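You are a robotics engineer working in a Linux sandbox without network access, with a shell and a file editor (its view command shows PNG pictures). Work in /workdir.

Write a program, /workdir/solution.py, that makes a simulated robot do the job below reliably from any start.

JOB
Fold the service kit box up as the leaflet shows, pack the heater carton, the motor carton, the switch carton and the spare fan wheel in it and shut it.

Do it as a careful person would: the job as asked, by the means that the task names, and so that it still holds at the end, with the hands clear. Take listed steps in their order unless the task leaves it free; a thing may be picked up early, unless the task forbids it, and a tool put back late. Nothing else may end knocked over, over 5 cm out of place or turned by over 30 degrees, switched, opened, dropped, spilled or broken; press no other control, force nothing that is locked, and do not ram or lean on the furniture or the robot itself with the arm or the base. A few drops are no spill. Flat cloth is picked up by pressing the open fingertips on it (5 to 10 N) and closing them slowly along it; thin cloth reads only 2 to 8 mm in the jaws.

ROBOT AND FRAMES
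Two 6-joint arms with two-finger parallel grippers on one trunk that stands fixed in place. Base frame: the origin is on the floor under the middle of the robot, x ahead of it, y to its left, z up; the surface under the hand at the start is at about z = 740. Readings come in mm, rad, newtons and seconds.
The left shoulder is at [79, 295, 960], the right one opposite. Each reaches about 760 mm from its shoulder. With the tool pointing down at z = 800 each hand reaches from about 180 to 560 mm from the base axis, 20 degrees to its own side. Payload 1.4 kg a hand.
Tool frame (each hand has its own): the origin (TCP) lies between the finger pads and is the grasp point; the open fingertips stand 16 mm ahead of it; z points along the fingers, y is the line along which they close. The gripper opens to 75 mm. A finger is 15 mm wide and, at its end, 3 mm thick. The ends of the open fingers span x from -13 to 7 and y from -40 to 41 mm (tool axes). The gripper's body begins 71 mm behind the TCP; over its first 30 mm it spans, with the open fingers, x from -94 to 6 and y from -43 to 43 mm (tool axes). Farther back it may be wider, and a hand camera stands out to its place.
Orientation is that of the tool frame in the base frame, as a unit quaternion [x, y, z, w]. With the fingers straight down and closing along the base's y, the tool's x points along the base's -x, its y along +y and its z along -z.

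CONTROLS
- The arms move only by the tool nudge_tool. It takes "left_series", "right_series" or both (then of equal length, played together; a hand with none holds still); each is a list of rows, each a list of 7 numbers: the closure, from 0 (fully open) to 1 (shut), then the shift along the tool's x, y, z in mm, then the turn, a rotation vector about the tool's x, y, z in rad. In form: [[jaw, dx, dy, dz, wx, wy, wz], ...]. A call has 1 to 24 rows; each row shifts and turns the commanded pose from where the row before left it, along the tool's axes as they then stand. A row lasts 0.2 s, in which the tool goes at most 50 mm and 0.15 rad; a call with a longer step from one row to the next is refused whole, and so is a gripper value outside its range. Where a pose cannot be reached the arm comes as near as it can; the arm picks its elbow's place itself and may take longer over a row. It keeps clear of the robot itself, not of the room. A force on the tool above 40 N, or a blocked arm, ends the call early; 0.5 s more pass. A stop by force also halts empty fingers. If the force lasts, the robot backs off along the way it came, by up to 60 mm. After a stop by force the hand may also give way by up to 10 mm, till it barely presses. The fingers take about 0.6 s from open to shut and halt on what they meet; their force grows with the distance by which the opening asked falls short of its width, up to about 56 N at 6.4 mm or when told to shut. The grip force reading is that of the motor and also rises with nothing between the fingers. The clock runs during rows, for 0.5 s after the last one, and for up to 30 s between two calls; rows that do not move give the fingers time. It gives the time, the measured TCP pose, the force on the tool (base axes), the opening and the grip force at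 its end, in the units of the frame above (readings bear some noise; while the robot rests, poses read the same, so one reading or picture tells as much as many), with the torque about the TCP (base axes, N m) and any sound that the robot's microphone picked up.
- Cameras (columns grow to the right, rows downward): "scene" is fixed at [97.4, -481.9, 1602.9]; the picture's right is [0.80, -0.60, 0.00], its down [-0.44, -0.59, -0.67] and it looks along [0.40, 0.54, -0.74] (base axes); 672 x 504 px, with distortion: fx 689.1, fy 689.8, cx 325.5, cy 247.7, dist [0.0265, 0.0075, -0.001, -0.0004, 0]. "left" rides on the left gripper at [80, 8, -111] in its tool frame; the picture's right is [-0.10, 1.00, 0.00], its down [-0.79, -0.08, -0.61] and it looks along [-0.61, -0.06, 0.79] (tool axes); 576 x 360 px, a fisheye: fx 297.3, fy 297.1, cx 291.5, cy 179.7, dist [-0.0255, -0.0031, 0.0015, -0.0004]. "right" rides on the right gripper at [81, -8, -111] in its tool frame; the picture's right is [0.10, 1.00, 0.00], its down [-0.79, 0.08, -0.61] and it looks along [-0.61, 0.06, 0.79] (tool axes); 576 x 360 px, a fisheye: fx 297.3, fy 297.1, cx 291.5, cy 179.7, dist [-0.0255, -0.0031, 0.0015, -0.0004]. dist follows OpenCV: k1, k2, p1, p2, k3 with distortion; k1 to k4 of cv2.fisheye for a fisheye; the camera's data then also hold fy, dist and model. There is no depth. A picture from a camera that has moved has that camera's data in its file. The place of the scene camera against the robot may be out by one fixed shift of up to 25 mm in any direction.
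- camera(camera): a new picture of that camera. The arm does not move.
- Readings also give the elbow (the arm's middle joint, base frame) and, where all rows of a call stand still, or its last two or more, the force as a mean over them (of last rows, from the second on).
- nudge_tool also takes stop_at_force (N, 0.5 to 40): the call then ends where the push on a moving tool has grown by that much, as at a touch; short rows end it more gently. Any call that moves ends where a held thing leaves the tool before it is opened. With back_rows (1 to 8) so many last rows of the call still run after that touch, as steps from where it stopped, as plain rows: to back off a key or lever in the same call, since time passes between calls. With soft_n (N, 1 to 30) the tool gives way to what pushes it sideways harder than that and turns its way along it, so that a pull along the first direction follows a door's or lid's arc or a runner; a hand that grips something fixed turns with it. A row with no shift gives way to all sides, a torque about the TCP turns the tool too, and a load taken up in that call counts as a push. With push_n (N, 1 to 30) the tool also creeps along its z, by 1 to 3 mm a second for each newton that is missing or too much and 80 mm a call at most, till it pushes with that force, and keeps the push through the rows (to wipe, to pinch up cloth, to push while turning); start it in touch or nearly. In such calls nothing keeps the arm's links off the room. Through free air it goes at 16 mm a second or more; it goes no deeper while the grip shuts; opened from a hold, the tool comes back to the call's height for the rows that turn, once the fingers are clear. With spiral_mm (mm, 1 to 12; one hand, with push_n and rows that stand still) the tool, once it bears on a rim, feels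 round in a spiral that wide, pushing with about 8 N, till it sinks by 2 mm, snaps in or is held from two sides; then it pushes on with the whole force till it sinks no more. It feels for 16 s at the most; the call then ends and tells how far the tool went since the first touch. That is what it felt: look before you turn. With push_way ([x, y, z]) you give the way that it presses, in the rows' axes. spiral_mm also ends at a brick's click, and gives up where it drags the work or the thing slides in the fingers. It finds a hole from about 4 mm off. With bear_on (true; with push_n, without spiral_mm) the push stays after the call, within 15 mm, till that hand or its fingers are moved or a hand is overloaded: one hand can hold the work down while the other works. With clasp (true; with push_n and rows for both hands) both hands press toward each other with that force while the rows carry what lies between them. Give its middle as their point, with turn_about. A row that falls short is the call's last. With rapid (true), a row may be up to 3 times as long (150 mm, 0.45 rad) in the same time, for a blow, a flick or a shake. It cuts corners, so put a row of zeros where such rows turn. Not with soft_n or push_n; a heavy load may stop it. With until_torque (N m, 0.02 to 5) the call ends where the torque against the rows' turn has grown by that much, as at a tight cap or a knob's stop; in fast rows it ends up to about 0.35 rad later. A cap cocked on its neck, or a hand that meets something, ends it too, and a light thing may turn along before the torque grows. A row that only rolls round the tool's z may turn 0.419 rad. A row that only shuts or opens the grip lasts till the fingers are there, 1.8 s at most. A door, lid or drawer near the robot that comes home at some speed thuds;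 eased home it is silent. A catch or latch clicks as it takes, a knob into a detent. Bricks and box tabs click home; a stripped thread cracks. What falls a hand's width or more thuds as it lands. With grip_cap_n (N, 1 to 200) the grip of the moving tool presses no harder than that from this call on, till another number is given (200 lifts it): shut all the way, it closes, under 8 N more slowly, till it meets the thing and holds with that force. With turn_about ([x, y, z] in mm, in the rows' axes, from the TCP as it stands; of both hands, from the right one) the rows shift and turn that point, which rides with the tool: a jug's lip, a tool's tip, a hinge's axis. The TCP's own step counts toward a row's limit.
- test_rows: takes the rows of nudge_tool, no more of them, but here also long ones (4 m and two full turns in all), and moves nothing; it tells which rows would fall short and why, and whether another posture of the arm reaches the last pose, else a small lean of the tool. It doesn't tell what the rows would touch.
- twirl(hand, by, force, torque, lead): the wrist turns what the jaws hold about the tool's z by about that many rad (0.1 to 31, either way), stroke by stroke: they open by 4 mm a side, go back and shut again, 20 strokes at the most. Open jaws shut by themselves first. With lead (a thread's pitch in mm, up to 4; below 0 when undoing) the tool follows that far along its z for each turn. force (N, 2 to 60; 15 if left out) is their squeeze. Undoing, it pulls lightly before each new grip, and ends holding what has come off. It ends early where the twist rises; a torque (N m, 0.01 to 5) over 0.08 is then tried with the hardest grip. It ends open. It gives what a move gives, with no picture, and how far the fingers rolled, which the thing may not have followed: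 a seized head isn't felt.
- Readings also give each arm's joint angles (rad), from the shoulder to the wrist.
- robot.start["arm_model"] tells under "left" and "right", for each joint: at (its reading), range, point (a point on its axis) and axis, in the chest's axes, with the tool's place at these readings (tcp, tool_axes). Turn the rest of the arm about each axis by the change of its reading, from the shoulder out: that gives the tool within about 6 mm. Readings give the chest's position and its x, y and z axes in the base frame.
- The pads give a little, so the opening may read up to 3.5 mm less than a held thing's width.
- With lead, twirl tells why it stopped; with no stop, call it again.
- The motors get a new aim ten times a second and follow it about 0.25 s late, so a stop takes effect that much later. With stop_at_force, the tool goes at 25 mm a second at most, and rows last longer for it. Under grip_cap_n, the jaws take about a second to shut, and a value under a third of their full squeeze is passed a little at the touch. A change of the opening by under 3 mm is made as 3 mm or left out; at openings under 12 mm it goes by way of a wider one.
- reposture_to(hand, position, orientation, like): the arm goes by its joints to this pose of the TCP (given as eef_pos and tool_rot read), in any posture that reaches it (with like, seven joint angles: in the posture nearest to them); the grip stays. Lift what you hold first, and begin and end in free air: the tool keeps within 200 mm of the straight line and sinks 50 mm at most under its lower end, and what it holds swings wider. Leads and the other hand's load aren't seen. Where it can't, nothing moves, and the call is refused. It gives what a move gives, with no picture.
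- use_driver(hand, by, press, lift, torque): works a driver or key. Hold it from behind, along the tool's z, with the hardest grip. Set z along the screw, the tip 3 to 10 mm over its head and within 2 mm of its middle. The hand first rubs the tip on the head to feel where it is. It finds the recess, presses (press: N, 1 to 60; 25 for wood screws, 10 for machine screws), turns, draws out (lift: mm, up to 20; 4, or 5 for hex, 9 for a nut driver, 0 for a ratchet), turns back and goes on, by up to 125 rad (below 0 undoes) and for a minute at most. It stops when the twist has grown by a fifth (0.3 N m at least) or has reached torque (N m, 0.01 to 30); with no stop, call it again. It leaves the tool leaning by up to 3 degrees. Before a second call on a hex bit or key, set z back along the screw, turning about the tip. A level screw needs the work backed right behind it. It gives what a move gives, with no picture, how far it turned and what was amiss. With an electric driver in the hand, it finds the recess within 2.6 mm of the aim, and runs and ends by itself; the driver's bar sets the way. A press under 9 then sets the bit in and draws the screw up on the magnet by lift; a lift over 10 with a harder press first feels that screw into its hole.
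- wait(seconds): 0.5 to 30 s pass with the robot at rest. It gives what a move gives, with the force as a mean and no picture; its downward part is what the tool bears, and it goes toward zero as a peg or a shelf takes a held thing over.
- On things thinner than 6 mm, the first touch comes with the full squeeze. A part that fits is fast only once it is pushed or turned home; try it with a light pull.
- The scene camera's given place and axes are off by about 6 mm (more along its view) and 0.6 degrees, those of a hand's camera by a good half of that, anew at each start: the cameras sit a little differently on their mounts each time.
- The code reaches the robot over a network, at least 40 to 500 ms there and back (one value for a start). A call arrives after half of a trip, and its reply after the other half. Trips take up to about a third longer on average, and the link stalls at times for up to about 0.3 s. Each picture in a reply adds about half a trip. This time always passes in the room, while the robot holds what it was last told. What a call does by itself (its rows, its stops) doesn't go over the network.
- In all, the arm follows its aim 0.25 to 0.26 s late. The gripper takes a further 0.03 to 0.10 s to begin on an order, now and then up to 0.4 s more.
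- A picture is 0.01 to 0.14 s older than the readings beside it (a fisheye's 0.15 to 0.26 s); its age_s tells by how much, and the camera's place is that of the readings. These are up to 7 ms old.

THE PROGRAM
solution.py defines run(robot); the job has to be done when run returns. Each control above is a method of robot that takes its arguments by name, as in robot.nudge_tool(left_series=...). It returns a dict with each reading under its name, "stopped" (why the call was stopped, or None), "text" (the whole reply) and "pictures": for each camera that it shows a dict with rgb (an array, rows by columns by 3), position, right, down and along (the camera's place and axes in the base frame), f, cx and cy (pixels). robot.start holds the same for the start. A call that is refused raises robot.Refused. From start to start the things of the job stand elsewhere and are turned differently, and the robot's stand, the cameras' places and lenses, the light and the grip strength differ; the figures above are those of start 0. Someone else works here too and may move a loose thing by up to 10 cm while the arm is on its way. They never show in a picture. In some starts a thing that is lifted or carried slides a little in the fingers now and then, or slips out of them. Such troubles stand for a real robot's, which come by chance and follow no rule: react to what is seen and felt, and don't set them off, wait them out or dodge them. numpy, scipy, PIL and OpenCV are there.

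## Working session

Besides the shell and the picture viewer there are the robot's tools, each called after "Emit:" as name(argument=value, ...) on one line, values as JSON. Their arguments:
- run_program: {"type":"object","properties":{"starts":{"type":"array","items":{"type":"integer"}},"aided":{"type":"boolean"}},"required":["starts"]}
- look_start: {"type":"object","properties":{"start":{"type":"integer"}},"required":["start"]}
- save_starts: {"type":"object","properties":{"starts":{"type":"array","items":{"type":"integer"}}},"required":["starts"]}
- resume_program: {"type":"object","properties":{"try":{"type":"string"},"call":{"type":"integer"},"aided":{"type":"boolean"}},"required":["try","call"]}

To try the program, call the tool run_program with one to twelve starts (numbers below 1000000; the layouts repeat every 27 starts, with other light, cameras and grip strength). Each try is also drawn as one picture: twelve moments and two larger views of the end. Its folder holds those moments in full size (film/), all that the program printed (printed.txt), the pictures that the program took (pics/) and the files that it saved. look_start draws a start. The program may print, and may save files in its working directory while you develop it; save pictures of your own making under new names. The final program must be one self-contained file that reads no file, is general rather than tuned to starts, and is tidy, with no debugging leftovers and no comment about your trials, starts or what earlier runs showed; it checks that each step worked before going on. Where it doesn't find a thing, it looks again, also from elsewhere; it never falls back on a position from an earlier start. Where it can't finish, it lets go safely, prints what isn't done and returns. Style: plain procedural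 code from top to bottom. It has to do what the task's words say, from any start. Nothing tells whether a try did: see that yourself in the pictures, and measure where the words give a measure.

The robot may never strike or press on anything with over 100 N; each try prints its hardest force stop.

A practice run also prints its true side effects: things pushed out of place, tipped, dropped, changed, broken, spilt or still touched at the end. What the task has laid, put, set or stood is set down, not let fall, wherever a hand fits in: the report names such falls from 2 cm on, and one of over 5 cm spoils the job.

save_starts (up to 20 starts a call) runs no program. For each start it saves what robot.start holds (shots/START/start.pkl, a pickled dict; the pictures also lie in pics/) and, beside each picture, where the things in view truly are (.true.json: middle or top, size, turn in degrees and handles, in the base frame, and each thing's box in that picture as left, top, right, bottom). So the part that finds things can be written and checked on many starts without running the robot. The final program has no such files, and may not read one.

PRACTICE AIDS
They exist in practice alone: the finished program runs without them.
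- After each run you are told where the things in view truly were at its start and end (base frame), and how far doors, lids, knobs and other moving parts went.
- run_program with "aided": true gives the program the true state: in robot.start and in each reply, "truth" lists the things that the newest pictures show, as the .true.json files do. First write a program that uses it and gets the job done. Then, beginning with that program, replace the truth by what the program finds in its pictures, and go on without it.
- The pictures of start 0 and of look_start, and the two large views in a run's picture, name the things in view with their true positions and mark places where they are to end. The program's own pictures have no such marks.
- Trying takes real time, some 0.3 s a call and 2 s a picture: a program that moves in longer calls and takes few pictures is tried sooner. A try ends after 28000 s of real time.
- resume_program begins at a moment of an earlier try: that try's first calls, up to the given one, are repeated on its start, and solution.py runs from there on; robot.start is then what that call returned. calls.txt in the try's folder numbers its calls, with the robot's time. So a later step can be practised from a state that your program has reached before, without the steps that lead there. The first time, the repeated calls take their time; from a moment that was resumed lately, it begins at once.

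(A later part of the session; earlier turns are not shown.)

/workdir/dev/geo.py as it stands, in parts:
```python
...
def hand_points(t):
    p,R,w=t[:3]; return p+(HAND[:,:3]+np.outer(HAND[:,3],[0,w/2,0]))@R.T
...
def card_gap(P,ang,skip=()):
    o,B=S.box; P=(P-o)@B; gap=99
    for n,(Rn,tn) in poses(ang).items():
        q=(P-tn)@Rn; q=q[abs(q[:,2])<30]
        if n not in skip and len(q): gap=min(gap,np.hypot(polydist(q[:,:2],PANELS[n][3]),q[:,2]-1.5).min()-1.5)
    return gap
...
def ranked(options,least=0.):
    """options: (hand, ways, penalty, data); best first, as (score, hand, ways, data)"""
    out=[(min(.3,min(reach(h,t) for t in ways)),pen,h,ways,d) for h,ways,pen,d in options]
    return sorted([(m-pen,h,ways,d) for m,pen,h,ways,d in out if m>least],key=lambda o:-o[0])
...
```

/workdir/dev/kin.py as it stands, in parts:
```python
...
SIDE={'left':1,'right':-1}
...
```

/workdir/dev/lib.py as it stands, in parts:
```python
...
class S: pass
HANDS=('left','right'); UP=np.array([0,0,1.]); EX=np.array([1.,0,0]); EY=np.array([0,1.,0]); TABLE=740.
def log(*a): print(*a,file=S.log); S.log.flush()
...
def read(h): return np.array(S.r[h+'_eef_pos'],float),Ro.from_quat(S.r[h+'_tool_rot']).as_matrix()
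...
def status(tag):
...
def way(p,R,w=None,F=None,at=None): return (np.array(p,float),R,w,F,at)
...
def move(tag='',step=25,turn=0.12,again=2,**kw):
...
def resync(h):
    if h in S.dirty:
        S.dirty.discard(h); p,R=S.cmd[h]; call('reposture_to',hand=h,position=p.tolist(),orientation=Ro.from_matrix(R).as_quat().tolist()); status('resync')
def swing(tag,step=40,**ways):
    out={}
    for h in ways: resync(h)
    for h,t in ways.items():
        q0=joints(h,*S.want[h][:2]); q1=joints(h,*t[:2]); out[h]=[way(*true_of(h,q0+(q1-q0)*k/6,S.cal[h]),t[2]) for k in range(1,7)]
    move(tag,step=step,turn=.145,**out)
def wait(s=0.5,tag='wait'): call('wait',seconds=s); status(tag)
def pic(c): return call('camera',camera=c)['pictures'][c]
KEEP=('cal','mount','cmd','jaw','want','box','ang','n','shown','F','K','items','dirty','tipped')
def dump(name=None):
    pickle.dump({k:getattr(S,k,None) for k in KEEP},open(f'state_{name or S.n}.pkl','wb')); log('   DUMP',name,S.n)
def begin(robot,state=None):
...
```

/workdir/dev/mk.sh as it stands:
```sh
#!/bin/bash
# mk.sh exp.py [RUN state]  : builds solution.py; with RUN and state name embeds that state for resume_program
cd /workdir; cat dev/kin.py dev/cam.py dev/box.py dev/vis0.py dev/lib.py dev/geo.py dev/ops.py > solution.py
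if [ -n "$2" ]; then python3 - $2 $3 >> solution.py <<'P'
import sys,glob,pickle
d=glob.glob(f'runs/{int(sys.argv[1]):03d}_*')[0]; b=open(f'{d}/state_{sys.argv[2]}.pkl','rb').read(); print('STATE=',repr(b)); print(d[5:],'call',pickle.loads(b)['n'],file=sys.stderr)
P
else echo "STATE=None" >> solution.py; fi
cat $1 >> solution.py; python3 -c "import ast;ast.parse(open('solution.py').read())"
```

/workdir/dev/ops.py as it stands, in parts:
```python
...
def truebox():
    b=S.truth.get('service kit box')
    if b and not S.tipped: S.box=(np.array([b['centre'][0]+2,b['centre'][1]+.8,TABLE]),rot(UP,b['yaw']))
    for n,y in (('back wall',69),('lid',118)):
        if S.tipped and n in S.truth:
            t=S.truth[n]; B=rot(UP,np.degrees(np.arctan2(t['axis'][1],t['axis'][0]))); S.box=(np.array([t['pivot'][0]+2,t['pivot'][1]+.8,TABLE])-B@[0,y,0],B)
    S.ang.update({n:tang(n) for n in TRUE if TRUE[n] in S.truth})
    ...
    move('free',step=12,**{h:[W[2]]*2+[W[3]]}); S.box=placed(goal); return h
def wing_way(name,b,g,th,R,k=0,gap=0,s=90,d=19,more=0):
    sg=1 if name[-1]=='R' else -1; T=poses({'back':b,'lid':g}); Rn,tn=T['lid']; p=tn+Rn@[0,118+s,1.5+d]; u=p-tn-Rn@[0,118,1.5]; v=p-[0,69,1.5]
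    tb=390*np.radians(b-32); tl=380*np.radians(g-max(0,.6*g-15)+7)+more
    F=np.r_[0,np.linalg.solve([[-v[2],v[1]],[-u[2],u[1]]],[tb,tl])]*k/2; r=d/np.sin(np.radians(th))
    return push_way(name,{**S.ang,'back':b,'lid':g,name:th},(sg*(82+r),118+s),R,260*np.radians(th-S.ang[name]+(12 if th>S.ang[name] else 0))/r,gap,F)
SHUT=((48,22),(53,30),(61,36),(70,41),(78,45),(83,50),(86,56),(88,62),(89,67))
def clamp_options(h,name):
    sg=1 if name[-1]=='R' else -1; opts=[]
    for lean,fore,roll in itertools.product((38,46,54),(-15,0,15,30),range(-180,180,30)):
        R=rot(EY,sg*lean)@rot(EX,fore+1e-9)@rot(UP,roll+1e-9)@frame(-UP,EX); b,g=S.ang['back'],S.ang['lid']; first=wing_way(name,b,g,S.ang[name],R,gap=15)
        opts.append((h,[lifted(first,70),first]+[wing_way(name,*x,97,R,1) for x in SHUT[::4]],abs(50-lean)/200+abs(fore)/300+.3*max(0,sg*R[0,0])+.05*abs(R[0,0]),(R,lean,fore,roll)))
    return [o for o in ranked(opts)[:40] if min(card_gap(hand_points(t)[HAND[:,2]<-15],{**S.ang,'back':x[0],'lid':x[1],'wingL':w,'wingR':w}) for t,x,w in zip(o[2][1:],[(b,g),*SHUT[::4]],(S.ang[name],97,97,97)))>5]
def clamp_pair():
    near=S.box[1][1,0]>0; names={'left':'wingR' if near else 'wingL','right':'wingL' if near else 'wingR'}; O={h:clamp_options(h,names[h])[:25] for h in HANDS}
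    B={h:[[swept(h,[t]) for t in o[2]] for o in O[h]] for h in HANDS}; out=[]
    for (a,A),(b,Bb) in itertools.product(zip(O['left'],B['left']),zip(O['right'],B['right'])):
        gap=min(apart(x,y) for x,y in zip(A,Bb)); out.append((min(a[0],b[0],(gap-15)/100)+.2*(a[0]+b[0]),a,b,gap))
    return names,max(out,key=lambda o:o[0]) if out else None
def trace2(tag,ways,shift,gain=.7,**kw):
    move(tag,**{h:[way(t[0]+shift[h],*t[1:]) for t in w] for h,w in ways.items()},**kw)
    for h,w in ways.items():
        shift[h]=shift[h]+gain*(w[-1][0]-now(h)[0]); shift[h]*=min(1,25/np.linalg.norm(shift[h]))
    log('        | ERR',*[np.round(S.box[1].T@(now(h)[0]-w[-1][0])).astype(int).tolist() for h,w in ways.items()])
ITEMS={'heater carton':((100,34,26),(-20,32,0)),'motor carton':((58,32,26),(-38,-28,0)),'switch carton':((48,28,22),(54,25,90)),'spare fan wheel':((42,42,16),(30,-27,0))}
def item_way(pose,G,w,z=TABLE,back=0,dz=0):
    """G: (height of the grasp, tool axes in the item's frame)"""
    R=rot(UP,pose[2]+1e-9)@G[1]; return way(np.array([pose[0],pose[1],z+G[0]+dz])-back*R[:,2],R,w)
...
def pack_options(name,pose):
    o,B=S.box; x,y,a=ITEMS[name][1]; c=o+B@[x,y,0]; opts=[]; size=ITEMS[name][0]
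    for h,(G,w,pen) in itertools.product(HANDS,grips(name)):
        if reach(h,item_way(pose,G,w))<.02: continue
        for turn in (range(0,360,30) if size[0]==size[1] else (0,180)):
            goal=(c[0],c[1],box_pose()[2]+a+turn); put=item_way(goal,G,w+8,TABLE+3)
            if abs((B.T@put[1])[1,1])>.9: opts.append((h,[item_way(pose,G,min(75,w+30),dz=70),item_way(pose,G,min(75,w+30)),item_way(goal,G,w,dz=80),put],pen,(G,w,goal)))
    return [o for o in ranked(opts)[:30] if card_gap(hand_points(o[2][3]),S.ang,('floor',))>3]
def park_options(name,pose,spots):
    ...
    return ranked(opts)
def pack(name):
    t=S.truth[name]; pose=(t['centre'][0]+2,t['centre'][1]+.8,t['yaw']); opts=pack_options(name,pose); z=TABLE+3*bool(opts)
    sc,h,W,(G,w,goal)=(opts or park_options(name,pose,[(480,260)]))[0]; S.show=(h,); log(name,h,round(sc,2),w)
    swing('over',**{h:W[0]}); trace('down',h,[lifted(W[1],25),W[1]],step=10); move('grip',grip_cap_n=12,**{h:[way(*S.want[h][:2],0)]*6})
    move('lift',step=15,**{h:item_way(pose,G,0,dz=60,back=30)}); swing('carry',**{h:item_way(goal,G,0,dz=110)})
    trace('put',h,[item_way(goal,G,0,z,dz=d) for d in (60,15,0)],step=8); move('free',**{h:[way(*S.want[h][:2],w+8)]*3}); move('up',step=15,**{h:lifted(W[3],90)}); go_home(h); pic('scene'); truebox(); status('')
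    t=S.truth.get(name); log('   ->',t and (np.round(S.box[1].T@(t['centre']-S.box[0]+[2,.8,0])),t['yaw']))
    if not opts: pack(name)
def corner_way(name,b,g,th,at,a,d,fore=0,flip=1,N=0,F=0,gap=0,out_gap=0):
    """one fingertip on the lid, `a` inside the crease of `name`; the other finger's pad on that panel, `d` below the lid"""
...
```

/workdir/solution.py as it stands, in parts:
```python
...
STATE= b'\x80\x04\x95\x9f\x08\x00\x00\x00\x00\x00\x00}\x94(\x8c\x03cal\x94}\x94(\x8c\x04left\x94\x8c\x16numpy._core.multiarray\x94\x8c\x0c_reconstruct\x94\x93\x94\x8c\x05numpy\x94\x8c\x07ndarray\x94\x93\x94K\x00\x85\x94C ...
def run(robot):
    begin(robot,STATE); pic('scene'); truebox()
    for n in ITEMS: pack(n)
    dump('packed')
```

```bash
cd /workdir
cat > dev/lg.sh <<'E'
#!/bin/bash
# lg.sh [extra grep -v words]
X=""; for w in "$@"; do X="$X| $w "; done
cat /workdir/runs/$(ls /workdir/runs | tail -1)/log.txt | grep -v -E " near | home | over | up | hold |\| err|resync| close | ease $X" | awk '{ if ($2 ~ /^[lr]:/) {sub(/.*\|/,"        |"); if (length($0)>12) print} else print }' | sed -E 's/ o0 g4.//g; s/ \| +$//' | cut -c1-160 | tail -${N:-70}
E
python3 - <<'E'
s=open('dev/ops.py').read()
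s=s.replace("    if not opts: pack(name)\n","    if not opts and again: pack(name,0)\n").replace("def pack(name):","def pack(name,again=1):")
s=s.replace("(-38,-28,0)","(-38,-20,0)").replace("(30,-27,0)","(36,-26,0)").replace("(-20,32,0)","(-20,33,0)").replace("(54,25,90)","(54,26,90)").replace("put=item_way(goal,G,w+8,TABLE+3)","put=item_way(goal,G,w+6,TABLE+3)")
s=s.replace("if abs((B.T@put[1])[1,1])>.9: opts","if abs((B.T@put[1])[0 if size[0]==size[1] else 1,1])>.9: opts").replace("way(*S.want[h][:2],w+8)","way(*S.want[h][:2],w+6)").replace("ranked(opts)[:30] if card_gap(hand_points(o[2][3]),S.ang,('floor',))>3","ranked(opts)[:60] if card_gap(hand_points(o[2][3]),S.ang,('floor',))>1")
s=s.replace("s=90,d=19,more=0","s=90,d=24,more=0").replace("abs(50-lean)/200","abs(46-lean)/200")
open('dev/ops.py','w').write(s)
s=open('dev/lib.py').read()
s=s.replace("    move(tag,step=step,turn=.145,**out)\n","    move(tag,step=step,turn=.145,**out)\n    for h in ways:\n        if tag=='home': S.dirty.add(h); resync(h)\n")
open('dev/lib.py','w').write(s)
E
cat > dev/e1.py <<'E'
def run(robot):
    begin(robot,STATE); pic('scene'); truebox()
    for n in ITEMS: pack(n)
    dump('packed')
    names,(sc,a,b,gap)=clamp_pair(); log(names,a[3][1:],b[3][1:],gap,S.ang['back'],S.ang['lid']); R={'left':a[3][0],'right':b[3][0]}; S.show=HANDS
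    swing('over',left=a[2][0],right=b[2][0]); shift={h:np.zeros(3) for h in HANDS}; trace2('down',{'left':a[2][1:2],'right':b[2][1:2]},shift,step=10); b0,g0=S.ang['back'],S.ang['lid']
    for th in (75,88,97): trace2('clamp',{h:[wing_way(names[h],b0,g0,max(th,S.ang[names[h]]),R[h])]*2 for h in HANDS},shift,step=4); pic('scene'); status('')
    for x in ((40,19),)+SHUT:
        trace2('shut',{h:[wing_way(names[h],*x,97,R[h],1)]*2 for h in HANDS},shift,step=6); pic('scene'); status('')
    dump('in')
    move('open',step=6,**{h:[wing_way(names[h],*x,88,R[h],1,-0),way(*wing_way(names[h],*x,88,R[h],0,15)[:3])] for h in HANDS}); wait(2); pic('scene'); status('')
E
dev/mk.sh dev/e1.py 75 turned
```

```text
075_start5 call 511
```

Emit:
resume_program(try="075_start5", call=511, aided=true)

```text
start 5: the program crashed; ended at 1086 s after 29 calls; force stops 0; side effects: svc box on the floor; picture: runs/078_start5/film.png
truly, at the start (base frame, mm): service kit box middle [423.0, 6.0, 741.0], turned 172.0 degrees; heater carton middle [442.0, 275.0, 753.0], turned 2.0 degrees; service kit box inside top [422.0, 4.0, 743.0], turned 172.0 degrees; motor carton middle [692.0, 149.0, 753.0], turned -20.0 degrees; switch carton middle [465.0, -357.0, 751.0], turned -180.0 degrees; spare fan wheel middle [513.0, -282.0, 748.0], turned -163.0 degrees; service kit box right side middle [312.0, 20.0, 741.0], turned to 0.0 degrees (shut 90.0, open 0.0); service kit box right front ear middle [325.0, 114.0, 741.0], turned to -0.0 degrees (shut 90.0, open 0.0); service kit box right lid wing middle [299.0, -165.0, 741.0], turned to 0.0 degrees (shut 90.0, open 0.0); service kit box right back ear middle [300.0, -72.0, 741.0], turned to 0.0 degrees (shut 90.0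, open 0.0); service kit box lid middle [399.0, -175.0, 741.0], turned to -0.0 degrees (shut 90.0, open 0.0); service kit box back wall middle [410.0, -87.0, 741.0], turned to -0.0 degrees (shut 90.0, open 0.0); service kit box front wall middle [435.0, 99.0, 741.0], turned to -0.0 degrees (shut 90.0, open 0.0); service kit box wall top middle [439.0, 126.0, 741.0], turned to -0.0 degrees (shut 90.0, open 0.0); service kit box lid flap middle [388.0, -258.0, 741.0], turned to 0.0 degrees (shut 90.0, open 0.0); service kit box inner wall middle [442.0, 153.0, 741.0], turned to -0.0 degrees (shut 90.0, open 0.0)
truly, at the end (base frame, mm): service kit box middle [371.0, -206.0, 1.0], turned -113.0 degrees; heater carton middle [341.0, -208.0, 20.0], turned -113.0 degrees; motor carton middle [344.0, 40.0, 753.0], turned -89.0 degrees; switch carton middle [465.0, -357.0, 751.0], turned -180.0 degrees; spare fan wheel middle [514.0, -288.0, 748.0], turned -168.0 degrees; yellow banded nozzle middle [320.0, -700.0, 763.0], turned -90.0 degrees; blue banded nozzle middle [395.0, -740.0, 767.0], turned -90.0 degrees
truly, parts that move: service kit box right side turns from 90 (shut) to 0 (open) degrees: 0 at the start, 0 to 89.1 on the way, 89.1 at the end; service kit box right front ear turns from 90 (shut) to 0 (open) degrees: -0 at the start, -0 to 89.6 on the way, 89.6 at the end; service kit box right lid wing turns from 90 (shut) to 0 (open) degrees: 0 at the start, 0 to 60.9 on the way, 60.9 at the end; service kit box right back ear turns from 90 (shut) to 0 (open) degrees: 0 at the start, 0 to 92.8 on the way, 92.8 at the end; service kit box lid turns from 90 (shut) to 0 (open) degrees: -0 at the start, -0 to 17.9 on the way, 17.9 at the end; service kit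 box back wall turns from 90 (shut) to 0 (open) degrees: -0 at the start, -0 to 32.7 on the way, 32.7 at the end; service kit box front wall turns from 90 (shut) to 0 (open) degrees: -0 at the start, -0 to 89.4 on the way, 89.4 at the end; service kit box wall top turns from 90 (shut) to 0 (open) degrees: -0 at the start, -0 to 88.2 on the way, 88.2 at the end
Traceback (most recent call last):
  File "solution.py", line 776, in run
    for n in ITEMS: pack(n)
                    ~~~~^^^
  File "solution.py", line 749, in pack
    sc,h,W,(G,w,goal)=(opts or park_options(name,pose,[(480,260)]))[0]; S.show=(h,); log(name,h,round(sc,2),w)
                      ~~~~~~~~~~~~~~~~~~~~~~~~~~~~~~~~~~~~~~~~~~~~~^^^
IndexError: list index out of range
```

```bash
cd /workdir; dev/lg.sh down put carry lift free grip
```

```text
heater carton left 0.3 34
   -> (array([-21.,  32.,  16.]), -90.0)
motor carton left 0.02 32
      >> heard: thud
   -> (array([-216., -121.,   13.]), -89.0)
```

```bash
cd /workdir; grep -A14 'motor carton left' runs/078_start5/log.txt | cut -c1-170; python3 dev/sheet.py 78 4 0.5 film
```

```text
motor carton left 0.02 32
#527 over l:[-147,340,83] e[-2,-1,2] F[-2,-12,0] o64 g0 |  
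#528 down l:[-146,342,42] e[-2,2,6] F[1,5,1] o64 g0 |  
        | err [-2, 2, 6] shift [1, -1, -5]
#529 down l:[-146,342,12] e[-3,3,6] F[2,7,-2] o64 g0 |  
        | err [-2, 1, 1] shift [3, -2, -6]
#530 grip l:[-144,340,7] e[-1,1,1] F[0,2,0] o32 g8 |  
#531 lift l:[-152,317,79] e[-1,-4,-12] F[0,-8,0] o32 g8 |  
#532 carry l:[-30,-20,116] e[-3,0,-4] F[-1,-5,0] o32 g8 | 233 -132 120 y-113 t63 
      >> heard: thud
#533 put l:[-29,-20,72] e[-3,0,-1] F[0,1,1] o32 g8 | 371 -206 1 y-113 t0 
        | err [-3, 0, -1] shift [2, 0, 1]
#534 put l:[-28,-20,28] e[-3,0,-1] F[0,-1,0] o32 g8 |  
        | err [-1, 0, 0] shift [3, 0, 1]
#535 put l:[-27,-20,13] e[-3,0,-1] F[0,1,0] o32 g8 |  
12 (600, 1280, 3)
```

View /workdir/v/s.png

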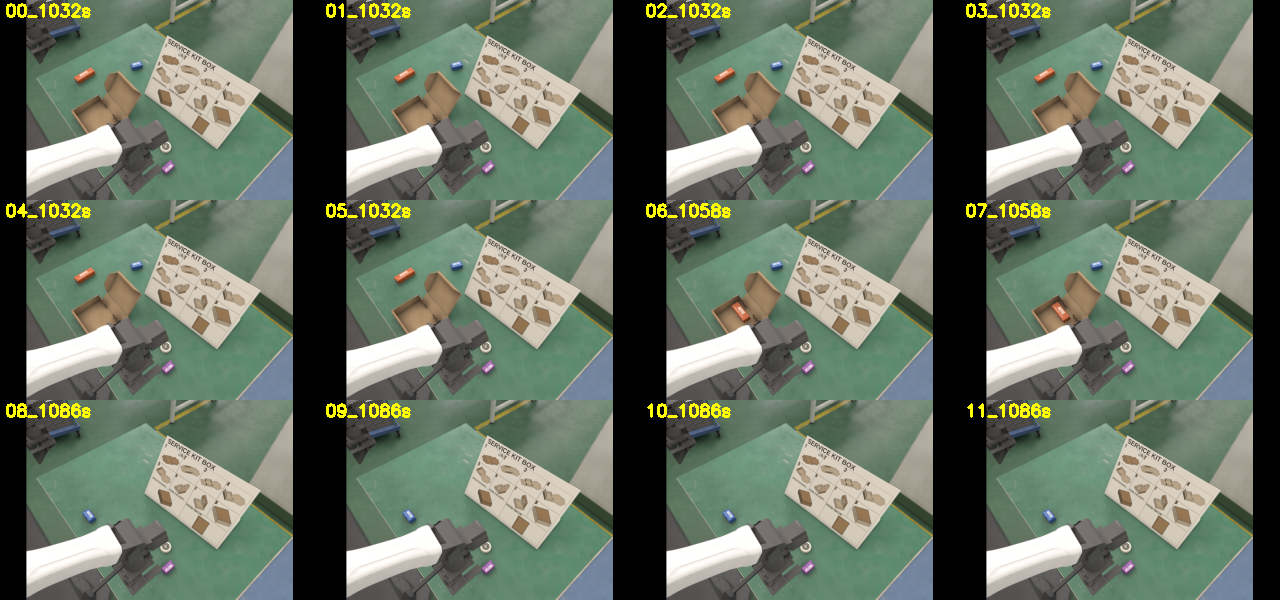

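```bash
cd /workdir; python3 - <<'E'
s=open('dev/ops.py').read()
s=s.replace("swing('carry',**{h:item_way(goal,G,0,dz=110)})","swing('carry',**{h:item_way((400,280*SIDE[h],goal[2]),G,0,dz=150)}); swing('carry',**{h:item_way(goal,G,0,dz=110)})")
open('dev/ops.py','w').write(s)
E
dev/mk.sh dev/e1.py 75 turned
```

```text
075_start5 call 511
```

Emit:
resume_program(try="075_start5", call=511, aided=true)

```text
start 5: the program crashed; ended at 1091 s after 31 calls; force stops 0; side effects: none; picture: runs/079_start5/film.png
truly, at the start (base frame, mm): service kit box middle [423.0, 6.0, 741.0], turned 172.0 degrees; heater carton middle [442.0, 275.0, 753.0], turned 2.0 degrees; service kit box inside top [422.0, 4.0, 743.0], turned 172.0 degrees; motor carton middle [692.0, 149.0, 753.0], turned -20.0 degrees; switch carton middle [465.0, -357.0, 751.0], turned -180.0 degrees; spare fan wheel middle [513.0, -282.0, 748.0], turned -163.0 degrees; service kit box right side middle [312.0, 20.0, 741.0], turned to 0.0 degrees (shut 90.0, open 0.0); service kit box right front ear middle [325.0, 114.0, 741.0], turned to -0.0 degrees (shut 90.0, open 0.0); service kit box right lid wing middle [299.0, -165.0, 741.0], turned to 0.0 degrees (shut 90.0, open 0.0); service kit box right back ear middle [300.0, -72.0, 741.0], turned to 0.0 degrees (shut 90.0, open 0.0); service kit box lid middle [399.0, -175.0, 741.0], turned to -0.0 degrees (shut 90.0, open 0.0); service kit box back wall middle [410.0, -87.0, 741.0], turned to -0.0 degrees (shut 90.0, open 0.0); service kit box front wall middle [435.0, 99.0, 741.0], turned to -0.0 degrees (shut 90.0, open 0.0); service kit box wall top middle [439.0, 126.0, 741.0], turned to -0.0 degrees (shut 90.0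, open 0.0); service kit box lid flap middle [388.0, -258.0, 741.0], turned to 0.0 degrees (shut 90.0, open 0.0); service kit box inner wall middle [442.0, 153.0, 741.0], turned to -0.0 degrees (shut 90.0, open 0.0)
truly, at the end (base frame, mm): service kit box middle [362.0, 1.0, 741.0], turned -90.0 degrees; heater carton middle [393.0, 21.0, 756.0], turned -90.0 degrees; service kit box inside top [364.0, 1.0, 743.0], turned -90.0 degrees; motor carton middle [344.0, 40.0, 756.0], turned -90.0 degrees; switch carton middle [465.0, -357.0, 751.0], turned -180.0 degrees; spare fan wheel middle [514.0, -288.0, 748.0], turned -168.0 degrees; service kit box left side middle [363.0, 88.0, 766.0], turned to 90.3 degrees (shut 90.0, open 0.0); service kit box right side middle [362.0, -85.0, 766.0], turned to 89.1 degrees (shut 90.0, open 0.0); service kit box right front ear middle [296.0, -56.0, 766.0], turned to 89.6 degrees (shut 90.0, open 0.0); service kit box right lid wing middle [502.0, -90.0, 830.0], turned to 60.9 degrees (shut 90.0, open 0.0); service kit box left lid wing middle [502.0, 88.0, 831.0], turned to 72.2 degrees (shut 90.0, open 0.0); service kit box left back ear middle [428.0, 60.0, 766.0], turned to 90.8 degrees (shut 90.0, open 0.0); service kit box right back ear middle [426.0, -58.0, 766.0], turned to 92.8 degrees (shut 90.0, open 0.0); service kit box wall top middle [296.0, 2.0, 791.0], turned to 88.2 degrees (shut 90.0, open 0.0); service kit box front wall middle [293.0, 2.0, 766.0], turned to 89.4 degrees (shut 90.0, open 0.0); service kit box back wall middle [452.0, 1.0, 755.0], turned to 32.7 degrees (shut 90.0, open 0.0)
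truly, parts that move: service kit box right side turns from 90 (shut) to 0 (open) degrees: 0 at the start, 0 to 89.1 on the way, 89.1 at the end; service kit box right front ear turns from 90 (shut) to 0 (open) degrees: -0 at the start, -0 to 89.6 on the way, 89.6 at the end; service kit box right lid wing turns from 90 (shut) to 0 (open) degrees: 0 at the start, 0 to 60.9 on the way, 60.9 at the end; service kit box right back ear turns from 90 (shut) to 0 (open) degrees: 0 at the start, 0 to 92.8 on the way, 92.8 at the end; service kit box lid turns from 90 (shut) to 0 (open) degrees: -0 at the start, -0 to 17.9 on the way, 17.9 at the end; service kit box back wall turns from 90 (shut) to 0 (open) degrees: -0 at the start, -0 to 32.7 on the way, 32.7 at the end; service kit box front wall turns from 90 (shut) to 0 (open) degrees: -0 at the start, -0 to 89.4 on the way, 89.4 at the end; service kit box wall top turns from 90 (shut) to 0 (open) degrees: -0 at the start, -0 to 88.2 on the way, 88.2 at the end
Traceback (most recent call last):
  File "solution.py", line 776, in run
    for n in ITEMS: pack(n)
                    ~~~~^^^
  File "solution.py", line 749, in pack
    sc,h,W,(G,w,goal)=(opts or park_options(name,pose,[(480,260)]))[0]; S.show=(h,); log(name,h,round(sc,2),w)
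                      ~~~~~~~~~~~~~~~~~~~~~~~~~~~~~~~~~~~~~~~~~~~~~^^^
IndexError: list index out of range
```

```bash
cd /workdir; dev/lg.sh down put carry lift free grip
```

```text
heater carton left 0.3 34
   -> (array([-20.,  31.,  16.]), -90.0)
motor carton left 0.02 32
   -> (array([-39., -18.,  16.]), -90.0)
```

```bash
cd /workdir; ls; ls dev; wc -l dev/*.py; cat dev/mk.sh; cat dev/e1.py
```

```text
dev
pics
runs
shots
solution.py
start0
v
box.py
cam.py
crop.py
e1.py
e2.py
e_probe.py
e_scoop1.py
geo.py
kin.py
lg.sh
lib.py
mk.sh
mot.py
off.py
ops.py
p2.py
p3.py
p4.py
p5.py
p6.py
plan.py
sheet.py
sph.pkl
t1.py
t10.py
t2.py
t3.py
t4.py
t5.py
t6.py
t7.py
t8.py
t9.py
vis0.py
   19 dev/box.py
   36 dev/cam.py
    7 dev/crop.py
   11 dev/e1.py
    9 dev/e2.py
   17 dev/e_probe.py
   20 dev/e_scoop1.py
   66 dev/geo.py
   38 dev/kin.py
  166 dev/lib.py
   83 dev/mot.py
    9 dev/off.py
  378 dev/ops.py
   33 dev/p2.py
    8 dev/p3.py
   28 dev/p4.py
   38 dev/p5.py
    5 dev/p6.py
   57 dev/plan.py
   18 dev/sheet.py
   49 dev/t1.py
    6 dev/t10.py
   17 dev/t2.py
   51 dev/t3.py
   19 dev/t4.py
   11 dev/t5.py
   12 dev/t6.py
    6 dev/t7.py
   44 dev/t8.py
    9 dev/t9.py
   69 dev/vis0.py
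 1339 total
#!/bin/bash
# mk.sh exp.py [RUN state]  : builds solution.py; with RUN and state name embeds that state for resume_program
cd /workdir; cat dev/kin.py dev/cam.py dev/box.py dev/vis0.py dev/lib.py dev/geo.py dev/ops.py > solution.py
if [ -n "$2" ]; then python3 - $2 $3 >> solution.py <<'P'
import sys,glob,pickle
d=glob.glob(f'runs/{int(sys.argv[1]):03d}_*')[0]; b=open(f'{d}/state_{sys.argv[2]}.pkl','rb').read(); print('STATE=',repr(b)); print(d[5:],'call',pickle.loads(b)['n'],file=sys.stderr)
P
else echo "STATE=None" >> solution.py; fi
cat $1 >> solution.py; python3 -c "import ast;ast.parse(open('solution.py').read())"
def run(robot):
    begin(robot,STATE); pic('scene'); truebox()
    for n in ITEMS: pack(n)
    dump('packed')
    names,(sc,a,b,gap)=clamp_pair(); log(names,a[3][1:],b[3][1:],gap,S.ang['back'],S.ang['lid']); R={'left':a[3][0],'right':b[3][0]}; S.show=HANDS
    swing('over',left=a[2][0],right=b[2][0]); shift={h:np.zeros(3) for h in HANDS}; trace2('down',{'left':a[2][1:2],'right':b[2][1:2]},shift,step=10); b0,g0=S.ang['back'],S.ang['lid']
    for th in (75,88,97): trace2('clamp',{h:[wing_way(names[h],b0,g0,max(th,S.ang[names[h]]),R[h])]*2 for h in HANDS},shift,step=4); pic('scene'); status('')
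    for x in ((40,19),)+SHUT:
        trace2('shut',{h:[wing_way(names[h],*x,97,R[h],1)]*2 for h in HANDS},shift,step=6); pic('scene'); status('')
    dump('in')
    move('open',step=6,**{h:[wing_way(names[h],*x,88,R[h],1,-0),way(*wing_way(names[h],*x,88,R[h],0,15)[:3])] for h in HANDS}); wait(2); pic('scene'); status('')
```

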